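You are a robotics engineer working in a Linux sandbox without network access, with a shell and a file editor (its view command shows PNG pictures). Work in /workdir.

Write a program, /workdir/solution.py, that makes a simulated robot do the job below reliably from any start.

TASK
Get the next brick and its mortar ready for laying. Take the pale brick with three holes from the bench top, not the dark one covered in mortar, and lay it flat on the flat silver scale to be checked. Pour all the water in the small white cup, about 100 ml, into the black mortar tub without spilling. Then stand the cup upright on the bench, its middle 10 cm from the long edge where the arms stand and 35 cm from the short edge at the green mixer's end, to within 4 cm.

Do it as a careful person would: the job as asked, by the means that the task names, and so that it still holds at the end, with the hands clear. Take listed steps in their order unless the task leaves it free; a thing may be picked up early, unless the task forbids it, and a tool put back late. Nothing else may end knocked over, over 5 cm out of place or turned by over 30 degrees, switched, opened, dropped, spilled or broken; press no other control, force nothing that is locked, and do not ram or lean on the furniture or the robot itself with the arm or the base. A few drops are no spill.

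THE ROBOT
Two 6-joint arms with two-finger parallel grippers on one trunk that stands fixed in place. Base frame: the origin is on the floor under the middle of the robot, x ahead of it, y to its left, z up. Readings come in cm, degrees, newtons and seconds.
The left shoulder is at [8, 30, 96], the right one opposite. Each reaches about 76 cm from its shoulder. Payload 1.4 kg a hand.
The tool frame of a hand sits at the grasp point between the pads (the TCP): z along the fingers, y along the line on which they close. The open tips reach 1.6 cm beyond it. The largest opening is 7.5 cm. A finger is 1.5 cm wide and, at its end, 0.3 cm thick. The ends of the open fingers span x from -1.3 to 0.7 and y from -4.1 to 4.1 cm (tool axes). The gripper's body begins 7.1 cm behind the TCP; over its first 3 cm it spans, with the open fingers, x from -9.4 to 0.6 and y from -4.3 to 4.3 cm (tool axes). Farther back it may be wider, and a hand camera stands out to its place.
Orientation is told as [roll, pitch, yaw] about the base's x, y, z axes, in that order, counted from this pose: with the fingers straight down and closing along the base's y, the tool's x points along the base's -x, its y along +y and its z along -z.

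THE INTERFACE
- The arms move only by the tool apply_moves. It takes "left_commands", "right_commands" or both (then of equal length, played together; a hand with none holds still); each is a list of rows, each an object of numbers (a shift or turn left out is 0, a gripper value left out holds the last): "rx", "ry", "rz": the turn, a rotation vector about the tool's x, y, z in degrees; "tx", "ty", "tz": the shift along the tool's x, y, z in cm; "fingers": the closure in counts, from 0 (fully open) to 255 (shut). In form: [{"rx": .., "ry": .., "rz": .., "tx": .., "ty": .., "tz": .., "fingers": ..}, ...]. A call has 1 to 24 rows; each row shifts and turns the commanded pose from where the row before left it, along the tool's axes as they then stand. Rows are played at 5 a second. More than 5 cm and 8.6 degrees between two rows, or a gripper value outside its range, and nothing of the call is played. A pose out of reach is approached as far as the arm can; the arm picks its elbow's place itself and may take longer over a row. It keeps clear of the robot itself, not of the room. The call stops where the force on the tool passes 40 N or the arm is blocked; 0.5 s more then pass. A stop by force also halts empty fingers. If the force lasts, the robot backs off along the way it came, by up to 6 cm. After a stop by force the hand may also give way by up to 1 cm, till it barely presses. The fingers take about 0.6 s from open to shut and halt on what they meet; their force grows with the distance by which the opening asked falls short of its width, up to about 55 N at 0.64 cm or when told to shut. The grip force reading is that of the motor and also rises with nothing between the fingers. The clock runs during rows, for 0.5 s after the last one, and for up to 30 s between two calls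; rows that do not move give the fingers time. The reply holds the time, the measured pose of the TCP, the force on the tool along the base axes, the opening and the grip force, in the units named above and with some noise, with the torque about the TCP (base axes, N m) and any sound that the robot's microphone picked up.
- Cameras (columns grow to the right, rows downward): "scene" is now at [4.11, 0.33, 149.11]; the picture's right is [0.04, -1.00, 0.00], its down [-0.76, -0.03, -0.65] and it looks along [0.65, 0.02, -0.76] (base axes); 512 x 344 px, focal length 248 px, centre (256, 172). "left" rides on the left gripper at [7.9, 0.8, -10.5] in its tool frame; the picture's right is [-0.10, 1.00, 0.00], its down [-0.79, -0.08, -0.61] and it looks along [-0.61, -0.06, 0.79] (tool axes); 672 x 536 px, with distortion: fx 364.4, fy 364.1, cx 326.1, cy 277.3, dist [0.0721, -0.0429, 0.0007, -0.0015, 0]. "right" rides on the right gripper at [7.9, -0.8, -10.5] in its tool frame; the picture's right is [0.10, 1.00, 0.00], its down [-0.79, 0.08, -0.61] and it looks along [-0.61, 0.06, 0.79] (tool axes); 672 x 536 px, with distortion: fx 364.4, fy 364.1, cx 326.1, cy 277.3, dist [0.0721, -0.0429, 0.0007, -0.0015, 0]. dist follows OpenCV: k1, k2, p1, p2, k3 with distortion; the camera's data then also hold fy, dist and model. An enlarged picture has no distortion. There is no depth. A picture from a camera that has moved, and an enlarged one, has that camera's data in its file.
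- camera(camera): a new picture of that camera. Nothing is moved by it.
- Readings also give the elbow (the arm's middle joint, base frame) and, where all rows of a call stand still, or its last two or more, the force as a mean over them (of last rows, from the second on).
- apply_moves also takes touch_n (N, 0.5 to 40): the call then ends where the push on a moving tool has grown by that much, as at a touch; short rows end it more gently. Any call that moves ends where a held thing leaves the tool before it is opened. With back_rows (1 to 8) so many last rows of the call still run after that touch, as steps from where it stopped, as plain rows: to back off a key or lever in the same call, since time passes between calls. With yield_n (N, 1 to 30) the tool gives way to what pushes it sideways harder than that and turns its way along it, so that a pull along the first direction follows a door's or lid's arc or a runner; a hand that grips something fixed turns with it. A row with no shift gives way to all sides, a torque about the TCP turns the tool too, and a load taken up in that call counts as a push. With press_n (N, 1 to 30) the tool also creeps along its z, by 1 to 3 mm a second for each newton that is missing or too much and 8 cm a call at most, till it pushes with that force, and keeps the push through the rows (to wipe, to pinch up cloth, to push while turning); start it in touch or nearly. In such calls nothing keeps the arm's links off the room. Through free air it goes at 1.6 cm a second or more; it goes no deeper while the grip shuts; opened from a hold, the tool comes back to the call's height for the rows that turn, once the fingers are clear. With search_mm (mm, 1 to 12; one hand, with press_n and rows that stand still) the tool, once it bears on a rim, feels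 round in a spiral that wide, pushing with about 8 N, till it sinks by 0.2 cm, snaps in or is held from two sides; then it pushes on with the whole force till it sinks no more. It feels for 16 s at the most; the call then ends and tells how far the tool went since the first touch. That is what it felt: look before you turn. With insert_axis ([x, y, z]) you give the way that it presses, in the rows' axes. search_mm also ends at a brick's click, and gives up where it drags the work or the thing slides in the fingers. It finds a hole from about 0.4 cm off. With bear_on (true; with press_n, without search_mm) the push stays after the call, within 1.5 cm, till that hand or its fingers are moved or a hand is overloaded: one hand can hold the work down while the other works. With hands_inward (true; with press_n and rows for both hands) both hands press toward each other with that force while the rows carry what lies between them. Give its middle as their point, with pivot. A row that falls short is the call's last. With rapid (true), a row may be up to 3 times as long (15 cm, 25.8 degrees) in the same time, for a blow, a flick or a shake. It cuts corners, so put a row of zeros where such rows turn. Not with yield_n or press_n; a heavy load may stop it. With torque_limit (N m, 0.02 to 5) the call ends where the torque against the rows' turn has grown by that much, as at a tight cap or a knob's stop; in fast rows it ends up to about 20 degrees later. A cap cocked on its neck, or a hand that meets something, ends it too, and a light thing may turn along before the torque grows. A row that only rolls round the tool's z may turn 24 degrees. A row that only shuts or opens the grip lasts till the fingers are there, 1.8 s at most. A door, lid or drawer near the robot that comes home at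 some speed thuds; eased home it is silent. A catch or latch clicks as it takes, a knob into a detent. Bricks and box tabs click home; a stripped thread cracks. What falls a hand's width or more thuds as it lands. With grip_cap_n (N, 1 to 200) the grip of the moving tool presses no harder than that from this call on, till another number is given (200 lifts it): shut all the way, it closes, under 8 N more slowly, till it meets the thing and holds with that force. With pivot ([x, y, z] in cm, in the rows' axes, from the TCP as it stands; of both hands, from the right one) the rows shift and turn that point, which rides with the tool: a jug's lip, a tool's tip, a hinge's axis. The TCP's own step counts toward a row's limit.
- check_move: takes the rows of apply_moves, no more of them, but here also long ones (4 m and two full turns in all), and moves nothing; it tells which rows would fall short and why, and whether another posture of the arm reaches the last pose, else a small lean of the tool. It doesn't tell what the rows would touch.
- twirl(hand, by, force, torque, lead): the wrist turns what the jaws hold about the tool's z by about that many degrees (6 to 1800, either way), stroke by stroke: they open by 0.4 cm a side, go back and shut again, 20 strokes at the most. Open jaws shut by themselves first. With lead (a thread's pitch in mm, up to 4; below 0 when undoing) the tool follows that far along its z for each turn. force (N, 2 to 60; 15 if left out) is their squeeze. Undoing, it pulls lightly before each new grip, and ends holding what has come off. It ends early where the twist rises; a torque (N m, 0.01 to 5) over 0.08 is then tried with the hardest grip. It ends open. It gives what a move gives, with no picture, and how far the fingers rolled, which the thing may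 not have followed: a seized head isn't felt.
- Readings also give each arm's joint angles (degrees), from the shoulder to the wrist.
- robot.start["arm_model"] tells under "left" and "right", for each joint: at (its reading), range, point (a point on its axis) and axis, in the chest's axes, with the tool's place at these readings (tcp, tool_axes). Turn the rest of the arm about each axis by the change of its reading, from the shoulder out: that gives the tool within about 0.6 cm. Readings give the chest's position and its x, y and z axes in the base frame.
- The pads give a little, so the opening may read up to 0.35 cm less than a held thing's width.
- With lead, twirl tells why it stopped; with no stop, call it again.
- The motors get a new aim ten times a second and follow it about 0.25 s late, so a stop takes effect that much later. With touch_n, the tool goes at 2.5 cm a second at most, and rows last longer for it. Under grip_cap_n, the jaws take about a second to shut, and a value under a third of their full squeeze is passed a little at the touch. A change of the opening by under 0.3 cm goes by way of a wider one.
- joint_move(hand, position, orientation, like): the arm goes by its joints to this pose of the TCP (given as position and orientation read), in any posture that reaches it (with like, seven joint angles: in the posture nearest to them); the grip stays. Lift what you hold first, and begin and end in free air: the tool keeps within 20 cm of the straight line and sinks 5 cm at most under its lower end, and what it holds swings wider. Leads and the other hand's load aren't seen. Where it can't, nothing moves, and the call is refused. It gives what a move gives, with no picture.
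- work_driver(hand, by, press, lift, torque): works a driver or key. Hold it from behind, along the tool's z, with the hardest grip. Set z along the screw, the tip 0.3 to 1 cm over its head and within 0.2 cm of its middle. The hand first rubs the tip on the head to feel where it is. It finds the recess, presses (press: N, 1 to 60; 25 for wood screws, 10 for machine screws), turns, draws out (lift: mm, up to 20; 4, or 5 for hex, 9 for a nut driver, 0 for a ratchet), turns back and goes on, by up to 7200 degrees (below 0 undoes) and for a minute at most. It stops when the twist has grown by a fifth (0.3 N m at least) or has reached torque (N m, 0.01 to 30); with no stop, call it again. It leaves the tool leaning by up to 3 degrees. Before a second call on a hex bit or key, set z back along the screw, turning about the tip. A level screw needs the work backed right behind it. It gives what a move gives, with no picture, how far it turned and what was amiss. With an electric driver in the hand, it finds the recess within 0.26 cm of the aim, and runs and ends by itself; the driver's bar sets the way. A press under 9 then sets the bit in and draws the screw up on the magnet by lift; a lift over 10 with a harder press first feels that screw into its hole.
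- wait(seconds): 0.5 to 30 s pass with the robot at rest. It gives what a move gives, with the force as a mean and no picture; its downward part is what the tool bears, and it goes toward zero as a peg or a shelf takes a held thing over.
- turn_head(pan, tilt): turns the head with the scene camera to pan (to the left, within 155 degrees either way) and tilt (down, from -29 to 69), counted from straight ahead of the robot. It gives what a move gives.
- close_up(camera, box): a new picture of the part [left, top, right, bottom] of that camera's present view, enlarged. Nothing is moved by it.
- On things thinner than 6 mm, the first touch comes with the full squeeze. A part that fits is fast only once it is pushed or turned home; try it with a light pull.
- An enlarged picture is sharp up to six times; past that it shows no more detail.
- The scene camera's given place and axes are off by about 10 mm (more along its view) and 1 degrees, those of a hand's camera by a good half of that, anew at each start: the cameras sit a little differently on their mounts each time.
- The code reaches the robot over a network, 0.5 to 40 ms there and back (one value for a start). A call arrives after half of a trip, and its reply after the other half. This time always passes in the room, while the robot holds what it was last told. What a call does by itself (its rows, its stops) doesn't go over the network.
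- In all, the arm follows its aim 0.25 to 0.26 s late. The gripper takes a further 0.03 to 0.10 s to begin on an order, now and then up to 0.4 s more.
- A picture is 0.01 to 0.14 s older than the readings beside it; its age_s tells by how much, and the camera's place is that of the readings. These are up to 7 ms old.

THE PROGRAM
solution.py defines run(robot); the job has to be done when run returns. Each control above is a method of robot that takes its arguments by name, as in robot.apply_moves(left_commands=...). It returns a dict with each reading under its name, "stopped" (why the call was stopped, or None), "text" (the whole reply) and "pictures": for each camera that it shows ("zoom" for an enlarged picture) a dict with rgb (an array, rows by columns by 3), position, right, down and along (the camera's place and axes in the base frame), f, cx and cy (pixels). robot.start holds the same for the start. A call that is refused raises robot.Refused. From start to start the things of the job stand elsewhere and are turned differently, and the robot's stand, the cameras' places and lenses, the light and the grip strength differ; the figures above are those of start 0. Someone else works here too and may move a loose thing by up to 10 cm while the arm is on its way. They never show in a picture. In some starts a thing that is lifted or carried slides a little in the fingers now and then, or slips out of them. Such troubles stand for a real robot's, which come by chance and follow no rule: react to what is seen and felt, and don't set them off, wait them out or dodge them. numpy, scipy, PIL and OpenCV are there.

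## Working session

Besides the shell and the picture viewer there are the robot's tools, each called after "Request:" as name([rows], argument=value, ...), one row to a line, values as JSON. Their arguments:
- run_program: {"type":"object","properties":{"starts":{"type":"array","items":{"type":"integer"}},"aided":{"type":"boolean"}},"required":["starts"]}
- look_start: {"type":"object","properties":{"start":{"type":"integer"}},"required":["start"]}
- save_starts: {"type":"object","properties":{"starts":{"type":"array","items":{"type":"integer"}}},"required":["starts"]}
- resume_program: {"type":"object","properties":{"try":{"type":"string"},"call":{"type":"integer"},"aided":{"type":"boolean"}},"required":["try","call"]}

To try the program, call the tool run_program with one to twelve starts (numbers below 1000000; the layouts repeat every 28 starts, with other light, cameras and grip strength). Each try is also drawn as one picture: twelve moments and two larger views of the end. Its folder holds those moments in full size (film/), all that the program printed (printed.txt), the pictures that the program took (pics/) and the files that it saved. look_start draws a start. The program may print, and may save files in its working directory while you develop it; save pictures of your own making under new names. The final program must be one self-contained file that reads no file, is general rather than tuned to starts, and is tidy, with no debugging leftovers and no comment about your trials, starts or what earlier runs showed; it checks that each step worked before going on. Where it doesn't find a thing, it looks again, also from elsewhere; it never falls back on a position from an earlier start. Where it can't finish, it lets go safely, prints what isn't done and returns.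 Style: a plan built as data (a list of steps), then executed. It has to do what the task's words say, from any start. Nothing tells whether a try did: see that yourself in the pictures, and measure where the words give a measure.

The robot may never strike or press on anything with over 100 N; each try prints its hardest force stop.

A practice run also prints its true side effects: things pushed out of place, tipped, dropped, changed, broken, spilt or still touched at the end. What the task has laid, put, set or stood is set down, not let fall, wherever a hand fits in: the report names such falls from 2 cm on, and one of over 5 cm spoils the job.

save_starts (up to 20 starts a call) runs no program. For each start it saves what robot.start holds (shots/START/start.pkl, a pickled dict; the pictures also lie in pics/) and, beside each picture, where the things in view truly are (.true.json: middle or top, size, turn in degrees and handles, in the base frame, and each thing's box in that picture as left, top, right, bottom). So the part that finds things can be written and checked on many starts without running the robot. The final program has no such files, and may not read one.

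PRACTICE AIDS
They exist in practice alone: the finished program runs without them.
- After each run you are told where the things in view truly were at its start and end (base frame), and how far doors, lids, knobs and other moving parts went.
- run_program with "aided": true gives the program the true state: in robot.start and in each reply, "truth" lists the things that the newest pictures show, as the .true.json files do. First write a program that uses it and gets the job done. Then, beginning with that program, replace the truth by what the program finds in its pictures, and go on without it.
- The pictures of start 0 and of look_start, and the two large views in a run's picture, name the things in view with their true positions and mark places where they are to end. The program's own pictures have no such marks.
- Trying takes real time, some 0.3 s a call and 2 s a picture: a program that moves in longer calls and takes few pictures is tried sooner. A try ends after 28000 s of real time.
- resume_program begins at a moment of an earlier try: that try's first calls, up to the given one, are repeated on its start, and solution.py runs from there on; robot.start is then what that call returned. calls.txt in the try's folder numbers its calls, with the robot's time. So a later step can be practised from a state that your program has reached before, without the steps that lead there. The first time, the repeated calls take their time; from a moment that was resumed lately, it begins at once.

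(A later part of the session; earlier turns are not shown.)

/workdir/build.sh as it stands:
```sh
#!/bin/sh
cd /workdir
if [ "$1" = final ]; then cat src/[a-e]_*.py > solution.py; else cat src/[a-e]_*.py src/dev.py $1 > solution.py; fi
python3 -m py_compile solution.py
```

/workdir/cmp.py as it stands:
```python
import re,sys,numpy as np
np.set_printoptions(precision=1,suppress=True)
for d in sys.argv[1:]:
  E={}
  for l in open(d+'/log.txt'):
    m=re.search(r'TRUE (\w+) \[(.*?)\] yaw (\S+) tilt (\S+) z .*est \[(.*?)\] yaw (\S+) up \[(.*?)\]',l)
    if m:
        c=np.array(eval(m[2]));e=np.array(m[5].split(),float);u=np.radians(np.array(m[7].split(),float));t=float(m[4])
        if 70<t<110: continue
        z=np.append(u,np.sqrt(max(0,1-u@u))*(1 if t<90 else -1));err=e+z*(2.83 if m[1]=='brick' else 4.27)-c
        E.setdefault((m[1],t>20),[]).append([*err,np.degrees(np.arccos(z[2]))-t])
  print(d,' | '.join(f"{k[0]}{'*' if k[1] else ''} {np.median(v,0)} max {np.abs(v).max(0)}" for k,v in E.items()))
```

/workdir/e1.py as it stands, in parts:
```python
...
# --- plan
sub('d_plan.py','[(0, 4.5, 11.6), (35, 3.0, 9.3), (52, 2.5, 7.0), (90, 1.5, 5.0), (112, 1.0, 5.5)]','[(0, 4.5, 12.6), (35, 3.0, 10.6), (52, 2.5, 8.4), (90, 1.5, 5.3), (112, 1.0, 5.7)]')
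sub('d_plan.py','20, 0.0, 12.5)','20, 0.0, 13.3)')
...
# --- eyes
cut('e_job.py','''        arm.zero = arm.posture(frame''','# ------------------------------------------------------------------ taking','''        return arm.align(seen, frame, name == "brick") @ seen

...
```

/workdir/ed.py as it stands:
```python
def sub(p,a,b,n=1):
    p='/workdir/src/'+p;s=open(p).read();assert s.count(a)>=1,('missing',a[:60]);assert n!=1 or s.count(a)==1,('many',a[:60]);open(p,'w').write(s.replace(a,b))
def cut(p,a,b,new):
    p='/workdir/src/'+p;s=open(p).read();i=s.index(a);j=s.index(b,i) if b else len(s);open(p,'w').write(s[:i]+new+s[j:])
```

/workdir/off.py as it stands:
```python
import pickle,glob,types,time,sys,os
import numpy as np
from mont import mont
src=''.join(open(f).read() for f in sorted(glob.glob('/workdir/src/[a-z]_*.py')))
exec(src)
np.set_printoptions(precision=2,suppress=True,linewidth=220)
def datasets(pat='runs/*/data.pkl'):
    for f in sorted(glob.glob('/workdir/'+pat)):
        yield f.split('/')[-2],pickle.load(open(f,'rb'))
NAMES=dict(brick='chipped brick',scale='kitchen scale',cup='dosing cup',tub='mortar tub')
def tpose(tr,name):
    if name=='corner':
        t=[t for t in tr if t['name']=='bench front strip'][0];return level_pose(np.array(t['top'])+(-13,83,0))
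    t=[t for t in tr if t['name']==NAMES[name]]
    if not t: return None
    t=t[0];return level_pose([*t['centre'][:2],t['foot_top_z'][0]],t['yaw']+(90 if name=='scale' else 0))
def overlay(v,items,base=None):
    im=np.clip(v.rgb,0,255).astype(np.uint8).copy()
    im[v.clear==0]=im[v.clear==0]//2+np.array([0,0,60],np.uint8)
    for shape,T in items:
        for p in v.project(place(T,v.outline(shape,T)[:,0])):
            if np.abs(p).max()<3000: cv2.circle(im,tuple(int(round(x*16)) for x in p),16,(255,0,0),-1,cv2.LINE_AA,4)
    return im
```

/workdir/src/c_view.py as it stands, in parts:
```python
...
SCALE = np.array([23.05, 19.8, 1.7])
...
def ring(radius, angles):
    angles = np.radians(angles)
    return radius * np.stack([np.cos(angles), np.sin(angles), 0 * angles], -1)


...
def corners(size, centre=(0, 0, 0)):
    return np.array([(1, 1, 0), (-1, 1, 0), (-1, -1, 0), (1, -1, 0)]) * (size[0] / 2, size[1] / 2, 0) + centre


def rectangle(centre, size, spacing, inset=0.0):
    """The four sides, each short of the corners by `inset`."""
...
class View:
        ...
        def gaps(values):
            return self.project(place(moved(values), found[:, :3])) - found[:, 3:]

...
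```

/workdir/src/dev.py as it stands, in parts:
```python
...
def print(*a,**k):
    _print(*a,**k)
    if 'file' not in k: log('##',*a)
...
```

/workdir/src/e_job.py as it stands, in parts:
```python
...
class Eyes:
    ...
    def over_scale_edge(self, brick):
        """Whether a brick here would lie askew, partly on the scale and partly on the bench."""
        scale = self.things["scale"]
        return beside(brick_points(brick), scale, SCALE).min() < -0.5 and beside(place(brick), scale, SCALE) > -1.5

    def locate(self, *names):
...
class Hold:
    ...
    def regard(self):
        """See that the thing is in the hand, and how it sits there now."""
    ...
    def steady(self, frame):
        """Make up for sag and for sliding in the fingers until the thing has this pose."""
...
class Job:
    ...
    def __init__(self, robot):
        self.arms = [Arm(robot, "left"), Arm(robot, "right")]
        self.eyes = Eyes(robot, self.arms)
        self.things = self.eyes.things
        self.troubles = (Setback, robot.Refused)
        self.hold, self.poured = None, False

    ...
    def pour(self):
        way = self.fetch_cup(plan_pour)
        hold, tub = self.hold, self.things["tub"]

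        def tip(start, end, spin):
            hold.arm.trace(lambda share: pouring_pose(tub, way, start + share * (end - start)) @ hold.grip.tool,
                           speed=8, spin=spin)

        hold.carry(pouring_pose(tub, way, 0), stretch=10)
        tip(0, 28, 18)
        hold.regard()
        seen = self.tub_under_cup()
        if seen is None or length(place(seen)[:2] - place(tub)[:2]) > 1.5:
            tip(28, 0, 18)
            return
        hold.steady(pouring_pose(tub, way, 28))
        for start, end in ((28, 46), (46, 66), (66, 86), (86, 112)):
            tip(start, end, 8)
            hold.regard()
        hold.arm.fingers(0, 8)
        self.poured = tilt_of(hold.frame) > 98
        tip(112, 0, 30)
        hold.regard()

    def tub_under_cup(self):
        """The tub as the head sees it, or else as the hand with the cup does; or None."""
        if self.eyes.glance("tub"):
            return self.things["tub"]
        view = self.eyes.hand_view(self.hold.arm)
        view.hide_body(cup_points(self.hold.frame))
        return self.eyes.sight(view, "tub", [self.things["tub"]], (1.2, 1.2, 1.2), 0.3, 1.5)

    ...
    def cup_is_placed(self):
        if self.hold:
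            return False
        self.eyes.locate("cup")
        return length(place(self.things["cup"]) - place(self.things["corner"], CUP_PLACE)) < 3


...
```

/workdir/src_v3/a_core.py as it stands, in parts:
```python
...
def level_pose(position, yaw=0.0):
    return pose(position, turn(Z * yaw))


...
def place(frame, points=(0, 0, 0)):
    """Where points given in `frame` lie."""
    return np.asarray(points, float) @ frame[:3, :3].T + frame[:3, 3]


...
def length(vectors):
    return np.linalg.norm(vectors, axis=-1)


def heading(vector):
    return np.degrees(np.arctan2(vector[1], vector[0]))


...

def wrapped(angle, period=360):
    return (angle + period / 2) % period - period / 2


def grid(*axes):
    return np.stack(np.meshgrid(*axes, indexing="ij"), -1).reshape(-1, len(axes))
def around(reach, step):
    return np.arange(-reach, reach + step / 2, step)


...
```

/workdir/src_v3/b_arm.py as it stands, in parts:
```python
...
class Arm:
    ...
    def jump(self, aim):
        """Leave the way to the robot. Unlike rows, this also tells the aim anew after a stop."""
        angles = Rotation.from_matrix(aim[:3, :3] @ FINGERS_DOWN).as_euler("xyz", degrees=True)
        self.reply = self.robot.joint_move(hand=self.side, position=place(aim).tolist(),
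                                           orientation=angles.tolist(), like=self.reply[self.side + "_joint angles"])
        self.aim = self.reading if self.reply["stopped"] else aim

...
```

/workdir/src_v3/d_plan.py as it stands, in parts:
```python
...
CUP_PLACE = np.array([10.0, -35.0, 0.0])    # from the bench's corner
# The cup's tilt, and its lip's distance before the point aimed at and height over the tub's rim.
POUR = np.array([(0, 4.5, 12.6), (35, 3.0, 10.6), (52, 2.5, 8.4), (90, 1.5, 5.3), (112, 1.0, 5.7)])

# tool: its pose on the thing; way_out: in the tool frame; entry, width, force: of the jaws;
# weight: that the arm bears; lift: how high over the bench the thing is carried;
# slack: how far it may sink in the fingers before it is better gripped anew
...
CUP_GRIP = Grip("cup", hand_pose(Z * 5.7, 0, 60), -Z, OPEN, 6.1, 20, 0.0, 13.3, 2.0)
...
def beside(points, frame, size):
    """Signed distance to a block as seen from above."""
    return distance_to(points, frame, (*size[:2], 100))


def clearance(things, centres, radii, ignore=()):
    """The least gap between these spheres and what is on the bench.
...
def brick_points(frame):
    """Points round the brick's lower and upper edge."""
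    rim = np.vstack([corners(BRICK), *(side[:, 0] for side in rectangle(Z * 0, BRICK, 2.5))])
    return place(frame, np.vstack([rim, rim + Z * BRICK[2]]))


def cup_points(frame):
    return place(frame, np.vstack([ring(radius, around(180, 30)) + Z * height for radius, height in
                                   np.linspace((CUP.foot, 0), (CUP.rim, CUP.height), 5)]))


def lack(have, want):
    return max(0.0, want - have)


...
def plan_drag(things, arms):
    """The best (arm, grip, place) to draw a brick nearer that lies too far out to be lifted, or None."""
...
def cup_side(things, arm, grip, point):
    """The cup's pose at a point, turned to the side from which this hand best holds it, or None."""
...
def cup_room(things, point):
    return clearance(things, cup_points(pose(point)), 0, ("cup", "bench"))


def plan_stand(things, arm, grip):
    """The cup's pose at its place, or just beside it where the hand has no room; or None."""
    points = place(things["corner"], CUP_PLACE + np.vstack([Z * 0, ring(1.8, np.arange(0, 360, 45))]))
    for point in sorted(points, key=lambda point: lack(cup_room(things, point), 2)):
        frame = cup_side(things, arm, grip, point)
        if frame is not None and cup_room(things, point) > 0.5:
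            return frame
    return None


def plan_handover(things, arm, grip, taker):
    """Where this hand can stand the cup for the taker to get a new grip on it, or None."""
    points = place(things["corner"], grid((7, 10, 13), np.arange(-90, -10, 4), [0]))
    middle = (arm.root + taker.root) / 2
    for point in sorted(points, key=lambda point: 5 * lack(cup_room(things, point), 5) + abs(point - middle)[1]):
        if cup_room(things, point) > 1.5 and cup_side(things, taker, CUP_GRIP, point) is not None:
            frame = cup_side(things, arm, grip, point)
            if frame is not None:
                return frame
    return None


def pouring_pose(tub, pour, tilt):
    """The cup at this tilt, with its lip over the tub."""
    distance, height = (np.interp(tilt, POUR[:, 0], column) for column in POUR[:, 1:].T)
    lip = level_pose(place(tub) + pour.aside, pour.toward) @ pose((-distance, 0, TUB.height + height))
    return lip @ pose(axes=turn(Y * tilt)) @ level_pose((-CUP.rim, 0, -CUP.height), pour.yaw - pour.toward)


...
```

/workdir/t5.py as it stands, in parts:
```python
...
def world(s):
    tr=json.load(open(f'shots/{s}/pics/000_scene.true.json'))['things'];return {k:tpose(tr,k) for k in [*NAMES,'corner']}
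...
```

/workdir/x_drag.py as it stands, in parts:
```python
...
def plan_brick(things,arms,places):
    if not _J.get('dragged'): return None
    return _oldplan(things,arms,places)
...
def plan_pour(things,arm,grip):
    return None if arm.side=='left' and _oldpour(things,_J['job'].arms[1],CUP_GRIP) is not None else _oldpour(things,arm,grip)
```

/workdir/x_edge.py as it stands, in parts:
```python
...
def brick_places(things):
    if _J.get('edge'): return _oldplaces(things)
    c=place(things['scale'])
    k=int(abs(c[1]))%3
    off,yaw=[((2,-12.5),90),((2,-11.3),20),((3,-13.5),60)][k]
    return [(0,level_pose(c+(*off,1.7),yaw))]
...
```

```bash
cd /workdir && for d in runs/032_*; do echo $d; grep '==\|##\|!!\|glance brick\|SLID' $d/log.txt | sed 's/  */ /g; s/\[ /[/g; s/ \]/]/g; s/up \[0. 0.\]//; s/np.float64//g' | cut -c1-130 ; done
```

```text
runs/032_start140
 glance brick True [58.71 -31.55 88.] yaw 114.4 
 glance brick True [58.7 -31.55 88.] yaw 114.4 
== take brick right w2.1 [2.65 0.14 5.1] lean 32.0 roll 0.0 [58.7 -31.55 88.] yaw 114.4 
## lay the pale brick flat on the scale: the brick is no longer before the hand
== release False [57.99 -32.12 90.64] yaw 113.8 up [-0.1 0.2]
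 glance brick True [51.8 -31.87 88.] yaw 117.8 
== take brick right w2.1 [2.65 0.23 5.1] lean 26.0 roll 0.0 [51.8 -31.87 88.] yaw 117.8 
== release True [49.31 -30.91 88.24] yaw 117.1 up [-1.5 -0.3]
 glance brick True [49.23 -31.01 88.] yaw 117.5 
## lay the pale brick flat on the scale: no arm can get the brick from where it lies
 glance brick True [49.22 -31.01 88.] yaw 117.6 
## lay the pale brick flat on the scale: no arm can get the brick from where it lies
 glance brick True [49.22 -31. 88.] yaw 117.6 
## lay the pale brick flat on the scale: no arm can get the brick from where it lies
 glance brick True [49.22 -31. 88.] yaw 117.6 
## lay the pale brick flat on the scale: no arm can get the brick from where it lies
 glance brick True [49.22 -31. 88.] yaw 117.6 
## Not done: lay the pale brick flat on the scale
runs/032_start141
 glance brick True [48.06 -49.06 88.] yaw 99.1 
 glance brick True [48.06 -49.05 88.] yaw 99.1 
== take brick right w2.1 [2.65 0.23 5.1] lean 26.0 roll 0.0 [48.06 -49.05 88.] yaw 99.1 
== put [52.98 -30.79 89.7] yaw 90.0 
== release True [53.6 -30.7 90.11] yaw 89.8 up [-1.1 -0.]
 glance brick True [54.81 -32.05 88.] yaw 87.7 up [-1.3 -5.8]
== take brick right w2.1 [2.65 0.23 5.1] lean 26.0 roll 0.0 [54.81 -32.05 88.] yaw 87.7 up [-1.3 -5.8]
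== put [50.98 -18.3 89.7] yaw 90.0 
== release True [51.59 -18.4 90.21] yaw 89.7 up [-1. 0.3]
 glance brick True [51.55 -18.85 89.7] yaw 91.4 
## All done.
runs/032_start147
 glance brick True [56.53 -50.24 88.] yaw 82.1 
 glance brick True [56.53 -50.23 88.] yaw 82.1 
== take brick right w2.1 [2.65 0.14 5.1] lean 32.0 roll 0.0 [56.53 -50.23 88.] yaw 82.1 
## lay the pale brick flat on the scale: the brick is no longer where it was seen
== release False [54.88 -50.15 95.81] yaw 81.6 up [-0.5 0.4]
 glance brick True [50.12 -46.7 88.] yaw 79.3 
== take brick right w2.1 [-2.65 0.17 5.1] lean 30.0 roll 0.0 [50.12 -46.7 88.] yaw 79.3 
== put [59.06 -33.59 89.7] yaw 60.0 
== release True [59.7 -33.62 90.61] yaw 59.7 up [-0.8 -0.]
 glance brick True [60.57 -34.79 88.31] yaw 54.1 up [0.9 -3.9]
== take brick right w2.1 [2.65 0.02 5.1] lean 40.0 roll 0.0 [60.57 -34.79 88.31] yaw 54.1 up [0.9 -3.9]
== put [55.99 -20.16 89.7] yaw 80.2 
== release True [56.44 -20.1 90.68] yaw 80.4 up [-1.6 -0.2]
 glance brick True [56.58 -20.93 89.7] yaw 79.0 
## All done.
```

```bash
cd /workdir && cat t11.py; cat t5.py | head -30; nproc
```

```text
from t5 import *
from multiprocessing import Pool
a=arms[1]
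def one(k):
    rng=np.random.default_rng(k);th=world(k%14)
    while 1:
        b=level_pose(place(th['brick'])+ring(rng.uniform(3,10),rng.uniform(0,360)),heading(th['brick'][:,0])+rng.uniform(-20,20)) if k%2 else level_pose(place(th['scale'])+(rng.uniform(-11,8),rng.uniform(-31,-21),0),rng.uniform(0,180))
        P=brick_points(b)
        if beside(P,th['scale'],SCALE).min()>.5 and P[:,0].min()>th['corner'][0,3] and P[:,0].max()<th['corner'][0,3]+32: break
    th['brick']=b;p=plan_brick(th,arms,brick_places(th))
    return k,place(b)[:2],wrapped(heading(b[:,0]),180),None if p is None else (round(p[1].width,1),round(180-tilt_of(p[1].tool))),len(brick_grips(th,arms))
if __name__=='__main__':
    g=brick_grip(0,1,44);T=level_pose((46,-33.4,90),19.5)@g.tool
    print(a.sag(a.posture(T),load_of(g)),length(place(a.chain(a.braced(T,load_of(g)))[0])-place(T)),os.cpu_count())
    R=Pool().map(one,range(280))
    from collections import Counter
    print(sorted(Counter(str(r[3]) for r in R).items()))
    for r in R:
        if r[3] is None: print(r[0]%14,r[1].round(),round(r[2]),r[4],end=' ; ')
from off import *
rb=types.SimpleNamespace(start=pickle.load(open('shots/0/start.pkl','rb')));arms=[Arm(rb,s) for s in('left','right')]
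import json
def world(s):
    tr=json.load(open(f'shots/{s}/pics/000_scene.true.json'))['things'];return {k:tpose(tr,k) for k in [*NAMES,'corner']}
if __name__=='__main__':
  for s in range(14):
    th=world(s);t0=time.time();p=plan_brick(th,arms,brick_places(th));out=f'{s}: '
    if p: a,g,sp=p;r=inverse(th['scale'])@sp;out+=f'{a.side[0]} w{g.width:.1f} lean {180-tilt_of(g.tool):.0f} at {place(r)[:2].round()} {heading(r[:,0]):.0f}';out+=' droop %.1f %.1f lee %.0f %.0f'%(*[a.droop(aloft(f,g)@g.tool,load_of(g)) for f in (th['brick'],sp)],*[a.leeway(aloft(f,g)@g.tool,load_of(g)) for f in (th['brick'],sp)]);th['brick']=sp
    out+=' %.1fs'%(time.time()-t0)
    for a in arms:
        pp=plan_pour(th,a,CUP_GRIP)
        out+=f" | {a.side[0]} cup {int(cup_side(th,a,CUP_GRIP,place(th['cup'])) is not None)} goal {int(plan_stand(th,a,CUP_GRIP) is not None)} pour "+('-' if pp is None else f'yaw {pp.yaw:.0f} d {pp.toward-pp.yaw:.0f} s{length(pp.aside):.0f}')
    h=plan_handover(th,arms[1],CUP_GRIP,arms[0])
    print(out,None if h is None else place(h)[:2],'%.1fs'%(time.time()-t0))
2
```

```bash
cd /workdir && cat > t12.py <<'E'
from t5 import *
from multiprocessing import Pool
def pts(th,n):
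    T=th[n]
    if n=='brick': return brick_points(T)
    if n=='cup': return cup_points(T)
    if n=='tub': return place(T,np.vstack([ring(8.1,around(180,15))+Z*1,]))
    return place(T,np.vstack([corners(SCALE)*.97,*(s[:,0] for s in rectangle(Z*0,SCALE,2))])+Z*.5)
def one(k):
    rng=np.random.default_rng(k);L=k%14;n=['scale','tub','cup','brick'][(k//14)%4]
    for _ in range(200):
        th=world(L);d=ring(rng.uniform(5,10),rng.uniform(0,360));th[n]=level_pose(place(th[n])+d,heading(th[n][:,0])+rng.uniform(-6,6))
        P=pts(th,n)
        if clearance(th,P+Z*.1,0,(n,'bench','back'))>.3 and P[:,0].min()>th['corner'][0,3] and P[:,0].max()<th['corner'][0,3]+36: break
    else: return L,n,None,'nomove'
    pos=place(th[n])[:2].round();p=plan_brick(th,arms,brick_places(th));res=[]
    if p is None:
        q=plan_drag(th,arms)
        if q: th['brick']=q[2];p=plan_brick(th,arms,brick_places(th));res.append('drag')
    if p is None: return L,n,pos,'NOBRICK'
    th['brick']=p[2]
    takers=[a for a in arms if cup_side(th,a,CUP_GRIP,place(th['cup'])) is not None]
    pourers=[a for a in arms if plan_pour(th,a,CUP_GRIP) is not None]
    standers=[a for a in arms if plan_stand(th,a,CUP_GRIP) is not None]
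    if not takers: return L,n,pos,'NOTAKE'
    if not pourers: return L,n,pos,'NOPOUR'
    if not standers: return L,n,pos,'NOSTAND %.0f'%cup_room(th,place(th['corner'],CUP_PLACE))
    a=([a for a in pourers if a in takers]+takers)[0]
    for need in (pourers,standers):
        if a not in need:
            if plan_handover(th,a,CUP_GRIP,need[0]) is None: return L,n,pos,'NOHAND'
            res.append('hand');a=need[0]
    return L,n,pos,'ok '+' '.join(res)
if __name__=='__main__':
    R=Pool().map(one,range(14*4*int(sys.argv[1])))
    from collections import Counter
    print(sorted(Counter((r[1],r[3].split()[0] if r[3][0]=='N' else r[3]) for r in R).items()))
    for r in sorted((r for r in R if r[3][0]=='N'),key=lambda r:(r[1],r[3][:5],r[0])): print(*r,end=' ; ')
E
OMP_NUM_THREADS=1 timeout 570 python3 t12.py 7
```

```text
[(('brick', 'ok '), 80), (('brick', 'ok drag'), 18), (('cup', 'ok '), 98), (('scale', 'nomove'), 7), (('scale', 'ok '), 91), (('tub', 'NOSTAND'), 13), (('tub', 'NOTAKE'), 2), (('tub', 'ok '), 83)]
0 tub [54. 20.] NOSTAND -4 ; 0 tub [53. 19.] NOSTAND -5 ; 0 tub [54. 19.] NOSTAND -4 ; 0 tub [55. 19.] NOSTAND -3 ; 0 tub [56. 18.] NOSTAND -2 ; 0 tub [54. 19.] NOSTAND -5 ; 3 tub [56. 11.] NOSTAND -2 ; 3 tub [54. 14.] NOSTAND -4 ; 3 tub [56. 11.] NOSTAND -2 ; 5 tub [50. 18.] NOSTAND -4 ; 5 tub [51. 17.] NOSTAND -3 ; 5 tub [51. 17.] NOSTAND -2 ; 5 tub [49. 17.] NOSTAND -4 ; 8 tub [50.  1.] NOTAKE ; 8 tub [51.  1.] NOTAKE ; 
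```

```bash
cd /workdir && python3 - <<'E'
from ed import *
cut('d_plan.py','''    points = place(things["corner"], CUP_PLACE + np.vstack''','''        frame = cup_side(things, arm, grip, point)
        if frame is not None and cup_room''','''    goal, compass = place(things["corner"], CUP_PLACE), np.arange(0, 360, 30)
    points = goal + np.vstack([Z * 0, ring(1.5, compass), ring(2.7, compass)])
    for point in sorted(points, key=lambda at: 6 * lack(cup_room(things, at), 2) ** 2 + length(at - goal) ** 2):
''')
sub('e_job.py','CUP_PLACE)) < 3\n','CUP_PLACE)) < 3.3\n')
cut('e_job.py','''        tip(0, 28, 18)
''','''            tip(start, end, 8)
''','''        for start, end in DRY_STAGES:
            tip(start, end, 12)
            hold.regard()
            seen = self.tub_under_cup()
            if seen is None or length(place(seen)[:2] - place(tub)[:2]) > 1.5:
                return tip(end, 0, 15)
            hold.steady(pouring_pose(tub, way, end))
        for start, end in WET_STAGES:
''')
sub('d_plan.py','''(112, 1.0, 5.7)])
''','''(112, 1.0, 5.7)])
# The tilts between two looks, before the water runs and while it does.
DRY_STAGES, WET_STAGES = [(0, 26), (26, 43)], [(43, 64), (64, 86), (86, 112)]
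''')
sub('e_job.py','self.troubles = (Setback, robot.Refused)','self.troubles = (Setback, robot.Refused, ValueError, cv2.error)')
E
./build.sh
```

```text
(no output)
```

Request:
run_program(starts=[87,88,90,92,95,96,97], aided=true)

```text
start 87: the program ran to its end; ended at 188 s after 130 calls; force stops 0; side effects: none; picture: runs/033_start87/film.png
truly, at the start (base frame, cm): chipped brick middle [52.4, -35.2, 90.8], turned 49.0 degrees; kitchen scale middle [56.0, -13.6, 88.9], turned -90.0 degrees; dosing cup middle [40.4, 8.4, 92.3], turned -89.0 degrees; mortar tub middle [60.0, 6.4, 92.8], turned -90.0 degrees; bench front strip top [50.5, -33.0, 88.0], turned -90.0 degrees; belt start button middle [70.4, -65.6, 94.3], slid to -0.0 (shut 0.0, open 0.4); top tool chest drawer middle [55.2, 6.5, 64.6], slid to 0.0 (shut 0.0, open 37.5); belt stop button middle [70.4, -72.2, 94.3], slid to -0.0 (shut 0.0, open 0.4)
truly, at the end (base frame, cm): chipped brick middle [56.2, -14.2, 92.6], turned 90.0 degrees; kitchen scale middle [56.0, -13.6, 88.9], turned -90.0 degrees; dosing cup middle [47.2, 14.9, 92.3], turned -75.0 degrees; mortar tub middle [60.0, 6.4, 92.8], turned -90.0 degrees; bench front strip top [50.5, -33.0, 88.0], turned -90.0 degrees; gauging trowel middle [48.0, -85.5, 90.8], turned -90.0 degrees
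truly, parts that move: belt start button slides from 0 (shut) to 4 (open) mm: -0 at the start, -0 to -0 on the way, -0 at the end; top tool chest drawer slides from 0 (shut) to 375 (open) mm: 0 at the start, 0 to 0 on the way, 0 at the end; belt stop button slides from 0 (shut) to 4 (open) mm: -0 at the start, -0 to -0 on the way, -0 at the end; mixer switch turns from -60 (shut) to 60 (open) degrees: -60 at the start, -60 to -60 on the way, -60 at the end; kitchen scale tare button slides from 0 (shut) to 2 (open) mm: -0 at the start, -0 to -0 on the way, -0 at the end; belt direction switch turns from -35 (shut) to 35 (open) degrees: -35 at the start, -35 to -35 on the way, -35 at the end; belt speed switch turns from -35 (shut) to 35 (open) degrees: -35 at the start, -35 to -35 on the way, -35 at the end; emergency stop slides from 0 (shut) to 7 (open) mm: 0 at the start, 0 to 0 on the way, 0 at the end
All done.

start 88: the program ran to its end; ended at 196 s after 136 calls; force stops 0; side effects: none; picture: runs/033_start88/film.png
truly, at the start (base frame, cm): chipped brick middle [56.0, -41.0, 90.8], turned 123.0 degrees; kitchen scale middle [56.0, -15.2, 88.9], turned -90.0 degrees; dosing cup middle [45.5, 12.7, 92.3], turned 94.0 degrees; mortar tub middle [60.0, 4.8, 92.8], turned -90.0 degrees; bench front strip top [50.5, -28.0, 88.0], turned -90.0 degrees; gauging trowel middle [48.0, -80.5, 90.8], turned -90.0 degrees; top tool chest drawer middle [55.2, 11.5, 64.6], slid to 0.0 (shut 0.0, open 37.5); belt stop button middle [70.4, -67.2, 94.3], slid to -0.0 (shut 0.0, open 0.4)
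truly, at the end (base frame, cm): chipped brick middle [56.3, -15.1, 92.6], turned 150.0 degrees; kitchen scale middle [56.0, -15.2, 88.9], turned -90.0 degrees; dosing cup middle [47.2, 19.8, 92.3], turned 104.0 degrees; mortar tub middle [60.0, 4.8, 92.8], turned -90.0 degrees; bench front strip top [50.5, -28.0, 88.0], turned -90.0 degrees; gauging trowel middle [48.0, -80.5, 90.8], turned -90.0 degrees
truly, parts that move: top tool chest drawer slides from 0 (shut) to 375 (open) mm: 0 at the start, 0 to 0 on the way, 0 at the end; belt stop button slides from 0 (shut) to 4 (open) mm: -0 at the start, -0 to -0 on the way, -0 at the end; mixer switch turns from -60 (shut) to 60 (open) degrees: -60 at the start, -60 to -60 on the way, -60 at the end; kitchen scale tare button slides from 0 (shut) to 2 (open) mm: -0 at the start, -0 to -0 on the way, -0 at the end; belt direction switch turns from -35 (shut) to 35 (open) degrees: -35 at the start, -35 to -35 on the way, -35 at the end; belt speed switch turns from -35 (shut) to 35 (open) degrees: -35 at the start, -35 to -35 on the way, -35 at the end; emergency stop slides from 0 (shut) to 7 (open) mm: 0 at the start, 0 to 0 on the way, 0 at the end; feed power switch turns from 0 (shut) to 90 (open) degrees: 90 at the start, 90 to 90 on the way, 90 at the end
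All done.

start 90: the program ran to its end; ended at 207 s after 144 calls; force stops 0; side effects: none; picture: runs/033_start90/film.png
truly, at the start (base frame, cm): chipped brick middle [51.4, -32.0, 90.8], turned 165.0 degrees; kitchen scale middle [56.0, -5.5, 88.9], turned -90.0 degrees; dosing cup middle [46.0, 19.1, 92.3], turned -132.0 degrees; mortar tub middle [60.0, 14.5, 92.8], turned -90.0 degrees; bench front strip top [50.5, -8.0, 88.0], turned -90.0 degrees; kitchen scale tare button middle [47.3, -12.0, 89.9], slid to -0.0 (shut 0.0, open 0.2); gauging trowel middle [48.0, -60.5, 90.8], turned -90.0 degrees; top tool chest drawer middle [55.2, 31.5, 64.6], slid to 0.0 (shut 0.0, open 37.5); belt start button middle [70.4, -40.6, 94.3], slid to -0.0 (shut 0.0, open 0.4); measuring jug middle [73.0, 22.6, 95.2], turned 90.0 degrees; belt stop button middle [70.4, -47.2, 94.3], slid to -0.0 (shut 0.0, open 0.4); second tool chest drawer middle [55.2, 31.5, 51.0], slid to 0.0 (shut 0.0, open 37.5)
truly, at the end (base frame, cm): chipped brick middle [54.8, -5.7, 92.6], turned 171.0 degrees; kitchen scale middle [56.0, -5.5, 88.9], turned -90.0 degrees; dosing cup middle [47.9, 40.2, 92.3], turned -101.0 degrees; mortar tub middle [60.0, 14.5, 92.8], turned -90.0 degrees; gauging trowel middle [48.0, -60.5, 90.8], turned -90.0 degrees
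truly, parts that move: kitchen scale tare button slides from 0 (shut) to 2 (open) mm: -0 at the start, -0 to -0 on the way, -0 at the end; top tool chest drawer slides from 0 (shut) to 375 (open) mm: 0 at the start, 0 to 0 on the way, 0 at the end; belt start button slides from 0 (shut) to 4 (open) mm: -0 at the start, -0 to -0 on the way, -0 at the end; belt stop button slides from 0 (shut) to 4 (open) mm: -0 at the start, -0 to -0 on the way, -0 at the end; second tool chest drawer slides from 0 (shut) to 375 (open) mm: 0 at the start, 0 to 0 on the way, 0 at the end; belt direction switch turns from -35 (shut) to 35 (open) degrees: -35 at the start, -35 to -35 on the way, -35 at the end; belt speed switch turns from -35 (shut) to 35 (open) degrees: -35 at the start, -35 to -35 on the way, -35 at the end; emergency stop slides from 0 (shut) to 7 (open) mm: 0 at the start, 0 to 0 on the way, 0 at the end
lay the pale brick flat on the scale: the brick is no longer where it was seen
All done.

start 92: the program ran to its end; ended at 202 s after 146 calls; force stops 0; side effects: none; picture: runs/033_start92/film.png
truly, at the start (base frame, cm): chipped brick middle [47.2, -46.7, 90.8], turned -106.0 degrees; kitchen scale middle [56.0, -18.9, 88.9], turned -90.0 degrees; dosing cup middle [46.6, 0.2, 92.3], turned -74.0 degrees; mortar tub middle [60.0, 1.1, 92.8], turned -90.0 degrees; bench front strip top [50.5, -23.0, 88.0], turned -90.0 degrees; gauging trowel middle [48.0, -75.5, 90.8], turned -90.0 degrees; top tool chest drawer middle [55.2, 16.5, 64.6], slid to 0.0 (shut 0.0, open 37.5)
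truly, at the end (base frame, cm): chipped brick middle [56.3, -19.6, 92.6], turned -91.0 degrees; kitchen scale middle [56.0, -18.9, 88.9], turned -90.0 degrees; dosing cup middle [47.3, 24.6, 92.3], turned -74.0 degrees; mortar tub middle [60.0, 1.1, 92.8], turned -90.0 degrees; bench front strip top [50.5, -23.0, 88.0], turned -90.0 degrees; gauging trowel middle [48.0, -75.5, 90.8], turned -90.0 degrees; kitchen scale tare button middle [47.3, -25.4, 89.9], slid to -0.0 (shut 0.0, open 0.2)
truly, parts that move: top tool chest drawer slides from 0 (shut) to 375 (open) mm: 0 at the start, 0 to 0 on the way, 0 at the end; kitchen scale tare button slides from 0 (shut) to 2 (open) mm: -0 at the start, -0 to -0 on the way, -0 at the end; belt direction switch turns from -35 (shut) to 35 (open) degrees: -35 at the start, -35 to -35 on the way, -35 at the end; belt speed switch turns from -35 (shut) to 35 (open) degrees: -35 at the start, -35 to -35 on the way, -35 at the end; emergency stop slides from 0 (shut) to 7 (open) mm: 0 at the start, 0 to 0 on the way, 0 at the end; feed power switch turns from 0 (shut) to 90 (open) degrees: 90 at the start, 90 to 90 on the way, 90 at the end; belt start button slides from 0 (shut) to 4 (open) mm: -0 at the start, -0 to -0 on the way, -0 at the end; belt stop button slides from 0 (shut) to 4 (open) mm: -0 at the start, -0 to -0 on the way, -0 at the end
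All done.

start 95: the program ran to its end; ended at 191 s after 136 calls; force stops 0; side effects: none; picture: runs/033_start95/film.png
truly, at the start (base frame, cm): chipped brick middle [48.0, -31.4, 90.8], turned 23.0 degrees; kitchen scale middle [56.0, -10.3, 88.9], turned -90.0 degrees; dosing cup middle [43.8, 9.9, 92.3], turned 47.0 degrees; mortar tub middle [60.0, 9.7, 92.8], turned -90.0 degrees; bench front strip top [50.5, -8.0, 88.0], turned -90.0 degrees; gauging trowel middle [48.0, -60.5, 90.8], turned -90.0 degrees; kitchen scale tare button middle [47.3, -16.8, 89.9], slid to -0.0 (shut 0.0, open 0.2)
truly, at the end (base frame, cm): chipped brick middle [55.9, -10.3, 92.6], turned -10.0 degrees; kitchen scale middle [56.0, -10.3, 88.9], turned -90.0 degrees; dosing cup middle [48.0, 39.4, 92.3], turned 91.0 degrees; mortar tub middle [60.0, 9.7, 92.8], turned -90.0 degrees; gauging trowel middle [48.0, -60.5, 90.8], turned -90.0 degrees
truly, parts that move: kitchen scale tare button slides from 0 (shut) to 2 (open) mm: -0 at the start, -0 to -0 on the way, -0 at the end; belt start button slides from 0 (shut) to 4 (open) mm: -0 at the start, -0 to -0 on the way, -0 at the end; belt stop button slides from 0 (shut) to 4 (open) mm: -0 at the start, -0 to -0 on the way, -0 at the end; belt direction switch turns from -35 (shut) to 35 (open) degrees: -35 at the start, -35 to -35 on the way, -35 at the end; belt speed switch turns from -35 (shut) to 35 (open) degrees: -35 at the start, -35 to -35 on the way, -35 at the end; emergency stop slides from 0 (shut) to 7 (open) mm: 0 at the start, 0 to 0 on the way, 0 at the end; feed power switch turns from 0 (shut) to 90 (open) degrees: 90 at the start, 90 to 90 on the way, 90 at the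 end; top tool chest drawer slides from 0 (shut) to 375 (open) mm: 0 at the start, 0 to 0 on the way, 0 at the end
All done.

start 96: the program ran to its end; ended at 185 s after 131 calls; force stops 0; side effects: none; picture: runs/033_start96/film.png
truly, at the start (base frame, cm): chipped brick middle [52.1, -33.2, 90.8], turned -91.0 degrees; kitchen scale middle [56.0, -11.7, 88.9], turned -90.0 degrees; dosing cup middle [43.6, 20.5, 92.3], turned 97.0 degrees; mortar tub middle [60.0, 8.3, 92.8], turned -90.0 degrees; bench front strip top [50.5, -23.0, 88.0], turned -90.0 degrees; top tool chest drawer middle [55.2, 16.5, 64.6], slid to 0.0 (shut 0.0, open 37.5)
truly, at the end (base frame, cm): chipped brick middle [55.6, -12.7, 92.6], turned -90.0 degrees; kitchen scale middle [56.0, -11.7, 88.9], turned -90.0 degrees; dosing cup middle [47.9, 24.5, 92.3], turned 99.0 degrees; mortar tub middle [60.0, 8.3, 92.8], turned -90.0 degrees; bench front strip top [50.5, -23.0, 88.0], turned -90.0 degrees; gauging trowel middle [48.0, -75.5, 90.8], turned -90.0 degrees
truly, parts that move: top tool chest drawer slides from 0 (shut) to 375 (open) mm: 0 at the start, 0 to 0 on the way, 0 at the end; kitchen scale tare button slides from 0 (shut) to 2 (open) mm: -0 at the start, -0 to -0 on the way, -0 at the end; belt direction switch turns from -35 (shut) to 35 (open) degrees: -35 at the start, -35 to -35 on the way, -35 at the end; belt speed switch turns from -35 (shut) to 35 (open) degrees: -35 at the start, -35 to -35 on the way, -35 at the end; emergency stop slides from 0 (shut) to 7 (open) mm: 0 at the start, 0 to 0 on the way, 0 at the end; belt start button slides from 0 (shut) to 4 (open) mm: -0 at the start, -0 to -0 on the way, -0 at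 the end; mixer switch turns from -60 (shut) to 60 (open) degrees: -60 at the start, -60 to -60 on the way, -60 at the end; mixer paddle turns from 0 (shut) to 360 (open) degrees: -0 at the start, -0 to -0 on the way, -0 at the end
All done.

start 97: the program ran to its end; ended at 197 s after 141 calls; force stops 0; side effects: none; picture: runs/033_start97/film.png
truly, at the start (base frame, cm): chipped brick middle [51.6, -47.1, 90.8], turned 3.0 degrees; kitchen scale middle [56.0, -23.5, 88.9], turned -90.0 degrees; dosing cup middle [44.5, -3.9, 92.3], turned 52.0 degrees; mortar tub middle [60.0, -3.5, 92.8], turned -90.0 degrees; bench front strip top [50.5, -33.0, 88.0], turned -90.0 degrees; gauging trowel middle [48.0, -85.5, 90.8], turned -90.0 degrees; top tool chest drawer middle [55.2, 6.5, 64.6], slid to 0.0 (shut 0.0, open 37.5)
truly, at the end (base frame, cm): chipped brick middle [55.9, -22.1, 92.6], turned -29.0 degrees; kitchen scale middle [56.0, -23.5, 88.9], turned -90.0 degrees; dosing cup middle [47.5, 14.9, 92.3], turned 64.0 degrees; mortar tub middle [60.0, -3.5, 92.8], turned -90.0 degrees; bench front strip top [50.5, -33.0, 88.0], turned -90.0 degrees; gauging trowel middle [48.0, -85.5, 90.8], turned -90.0 degrees; kitchen scale tare button middle [47.3, -30.0, 89.9], slid to -0.0 (shut 0.0, open 0.2)
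truly, parts that move: top tool chest drawer slides from 0 (shut) to 375 (open) mm: 0 at the start, 0 to 0 on the way, 0 at the end; mixer switch turns from -60 (shut) to 60 (open) degrees: -60 at the start, -60 to -60 on the way, -60 at the end; kitchen scale tare button slides from 0 (shut) to 2 (open) mm: -0 at the start, -0 to -0 on the way, -0 at the end; belt direction switch turns from -35 (shut) to 35 (open) degrees: -35 at the start, -35 to -35 on the way, -35 at the end; belt speed switch turns from -35 (shut) to 35 (open) degrees: -35 at the start, -35 to -35 on the way, -35 at the end; emergency stop slides from 0 (shut) to 7 (open) mm: 0 at the start, 0 to 0 on the way, 0 at the end; feed power switch turns from 0 (shut) to 90 (open) degrees: 90 at the start, 90 to 90 on the way, 90 at the end; belt start button slides from 0 (shut) to 4 (open) mm: -0 at the start, -0 to -0 on the way, -0 at the end
All done.
```

```bash
cd /workdir && python3 cmp.py runs/033_* | sed 's/  */ /g'; for d in runs/033_*; do echo -n "$d slid $(grep -c SLID $d/log.txt): "; awk '/== way plan_pour/{f=1} /plan_stand/{if(f){exit}} f&&/stays/{printf "%s/%s ", $2,$4} f&&/find . tub/{printf "(%s%s) ", $2,$4} f&&/ mv /{printf "."}' $d/log.txt; echo; done
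```

```text
runs/033_start87 brick [-0.6 1.2 0.5 -2.3] max [0.7 1.3 0.7 3.9] | cup [ 0.2 -0. 0. -0.6] max [0.5 0.4 1.2 1.6] | cup* [ 0.1 0.5 1.2 -0.1] max [0.8 0.6 1.7 0.6]
runs/033_start88 brick [ 0.1 0.2 0.4 -0.6] max [0.2 0.3 0.5 0.9] | cup [ 0.1 0.1 -0.1 -0.3] max [0.3 0.4 0.5 1.4] | cup* [ 0.3 0.4 0.5 -0.3] max [0.8 0.6 0.8 0.7]
runs/033_start90 brick [-0. 0.4 0.5 -0.5] max [0.3 0.5 0.6 1.8] | cup [ 0.2 -0.1 -0. -0.3] max [0.6 0.2 0.5 1.5] | cup* [-0.1 0.4 0.7 -0.2] max [0.3 0.4 1.1 0.8]
runs/033_start92 brick [-0. 0.6 0.3 -1.5] max [0.2 0.7 0.4 2.5] | cup [-0. 0. -0. -0.8] max [0.5 0.3 0.4 3.8] | cup* [-0.5 0.2 0.4 0.7] max [0.6 0.4 0.6 2.2]
runs/033_start95 brick [-0.2 0.3 0.5 -0.4] max [0.4 0.4 0.8 2.7] | cup [-0. 0.6 -0.1 -1.3] max [0.2 0.7 0.5 5.8] | cup* [ 0.1 0.8 -0.2 -1. ] max [0.2 1. 0.3 1.6]
runs/033_start96 brick [-0. 0.3 0.4 -0.8] max [0.2 0.5 0.9 1.9] | cup [ 0.4 0.1 -0.3 0. ] max [0.6 0.5 1. 2.9] | cup* [ 0.5 0.2 -1. -0.4] max [0.7 0.8 1.1 1.2]
runs/033_start97 brick [ 0.1 -0.4 0.1 -0.4] max [0.2 0.6 0.4 1.5] | cup [-0. -0.1 0.4 -0.3] max [0.2 0.3 0.6 1.1] | cup* [ 0.1 -0.2 0.6 -0.4] max [0.5 0.3 0.8 0.6]
runs/033_start87 slid 1: ....0.95/1.00 .0.94/0.98 .....
runs/033_start88 slid 0: ....0.96/1.00 .0.94/0.98 .....
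runs/033_start90 slid 0: ....0.96/1.00 .0.96/1.00 .....
runs/033_start92 slid 5: ...0.94/0.61 .0.93/0.57 .......
runs/033_start95 slid 6: ...0.96/1.00 .0.95/0.99 .....
runs/033_start96 slid 3: .....0.95/0.61 .0.95/0.63 .....
runs/033_start97 slid 1: ....0.95/1.00 .0.93/0.95 .....
```

```bash
cd /workdir && ./build.sh final && awk 'length>112{print FILENAME":"FNR": "length}' src/[a-e]_*.py; python3 -m pyflakes solution.py 2>&1 | head; python3 - <<'E'
import ast,re
s=open('/workdir/solution.py').read();t=ast.parse(s)
names=set()
for n in ast.walk(t):
    if isinstance(n,(ast.FunctionDef,ast.ClassDef)): names.add(n.name)
for n in t.body:
    if isinstance(n,ast.Assign):
        for x in ast.walk(n.targets[0]):
            if isinstance(x,ast.Name): names.add(x.id)
print([n for n in names if len(re.findall(r'\b'+n+r'\b',s))<2])
print(re.findall(r'.*(?:truth|open\(|pickle|print\(|trial|start \d).*',s))
print(len(s.split('\n')), re.findall(r'\n{4,}',s))
E
grep -n -B3 '^# ---' solution.py | cut -c1-60 | head -50
```

```text
src/b_arm.py:179: 117
src/c_view.py:281: 113
src/d_plan.py:218: 113
src/e_job.py:101: 115
python3.13: No module named pyflakes
['wrapped']
['            def misfit(trial):', '                gaps = self.project(place(moved(trial), outline[:, 0])) - targets', '                return np.append(weights * gaps / np.sqrt(1 + (2 * gaps / reach) ** 2), 2 * trial)', '            values = least_squares(lambda trial: np.append(gaps(trial)[agreed], trial), values, loss="soft_l1").x', '            print(f"{step.title}: {trouble}")', '            print("Not done: " + "; ".join(left.title for left in PLAN[number:]))', '    print("All done.")']
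1360 []
12-from scipy.optimize import least_squares
13-from scipy.spatial.transform import Rotation
14-
15:# -------------------------------------------------------
--
88-    """A step did not work out; it may be tried again."""
89-
90-
91:# -------------------------------------------------------
--
278-        return hand_pose(self.root + turn(Z * swing) @ (
279-
280-
281:# ------------------------------------------------------
--
381-    return np.vstack([line(a, b, 4) for edge in edges fo
382-
383-
384:# ------------------------------------------------------
--
616-        return error
617-
618-
619:# ------------------------------------------------------
--
866-    return cheapest(options)
867-
868-
869:# ------------------------------------------------------
--
1025-        return view, correction @ seen
1026-
1027-
1028:# -----------------------------------------------------
--
1170-        arm.jump(arm.rest_pose())
1171-
1172-
1173:# -----------------------------------------------------
```

```bash
cd /workdir && python3 - <<'E'
from ed import *
sub('a_core.py','''def wrapped(angle, period=360):
    return (angle + period / 2) % period - period / 2


''','')
sub('b_arm.py','''        self.reply = self.robot.joint_move(hand=self.side, position=place(aim).tolist(),
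                                           orientation=angles.tolist(), like=self.reply[self.side + "_joint angles"])
''','''        joints = self.reply[self.side + "_joint angles"]
        self.reply = self.robot.joint_move(hand=self.side, position=place(aim).tolist(),
                                           orientation=angles.tolist(), like=joints)
''')
sub('c_view.py','''            values = least_squares(lambda trial: np.append(gaps(trial)[agreed], trial), values, loss="soft_l1").x
''','''            values = least_squares(lambda probe: np.append(gaps(probe)[agreed], probe), values,
                                   loss="soft_l1").x
''')
sub('c_view.py','trial','probe',n=2)
sub('d_plan.py','''    for point in sorted(points, key=lambda point: 5 * lack(cup_room(things, point), 5) + abs(point - middle)[1]):
''','''    for point in sorted(points, key=lambda at: 5 * lack(cup_room(things, at), 5) + abs(at - middle)[1]):
''')
sub('e_job.py','''        return beside(brick_points(brick), scale, SCALE).min() < -0.5 and beside(place(brick), scale, SCALE) > -1.5
''','''        overlaps = beside(brick_points(brick), scale, SCALE).min() < -0.5
        return overlaps and beside(place(brick), scale, SCALE) > -1.5
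''')
E
./build.sh final && cp solution.py final_v1.py && tail -5 solution.py
```

```text
        if not perform(job, step):
            job.let_go()
            print("Not done: " + "; ".join(left.title for left in PLAN[number:]))
            return
    print("All done.")
```

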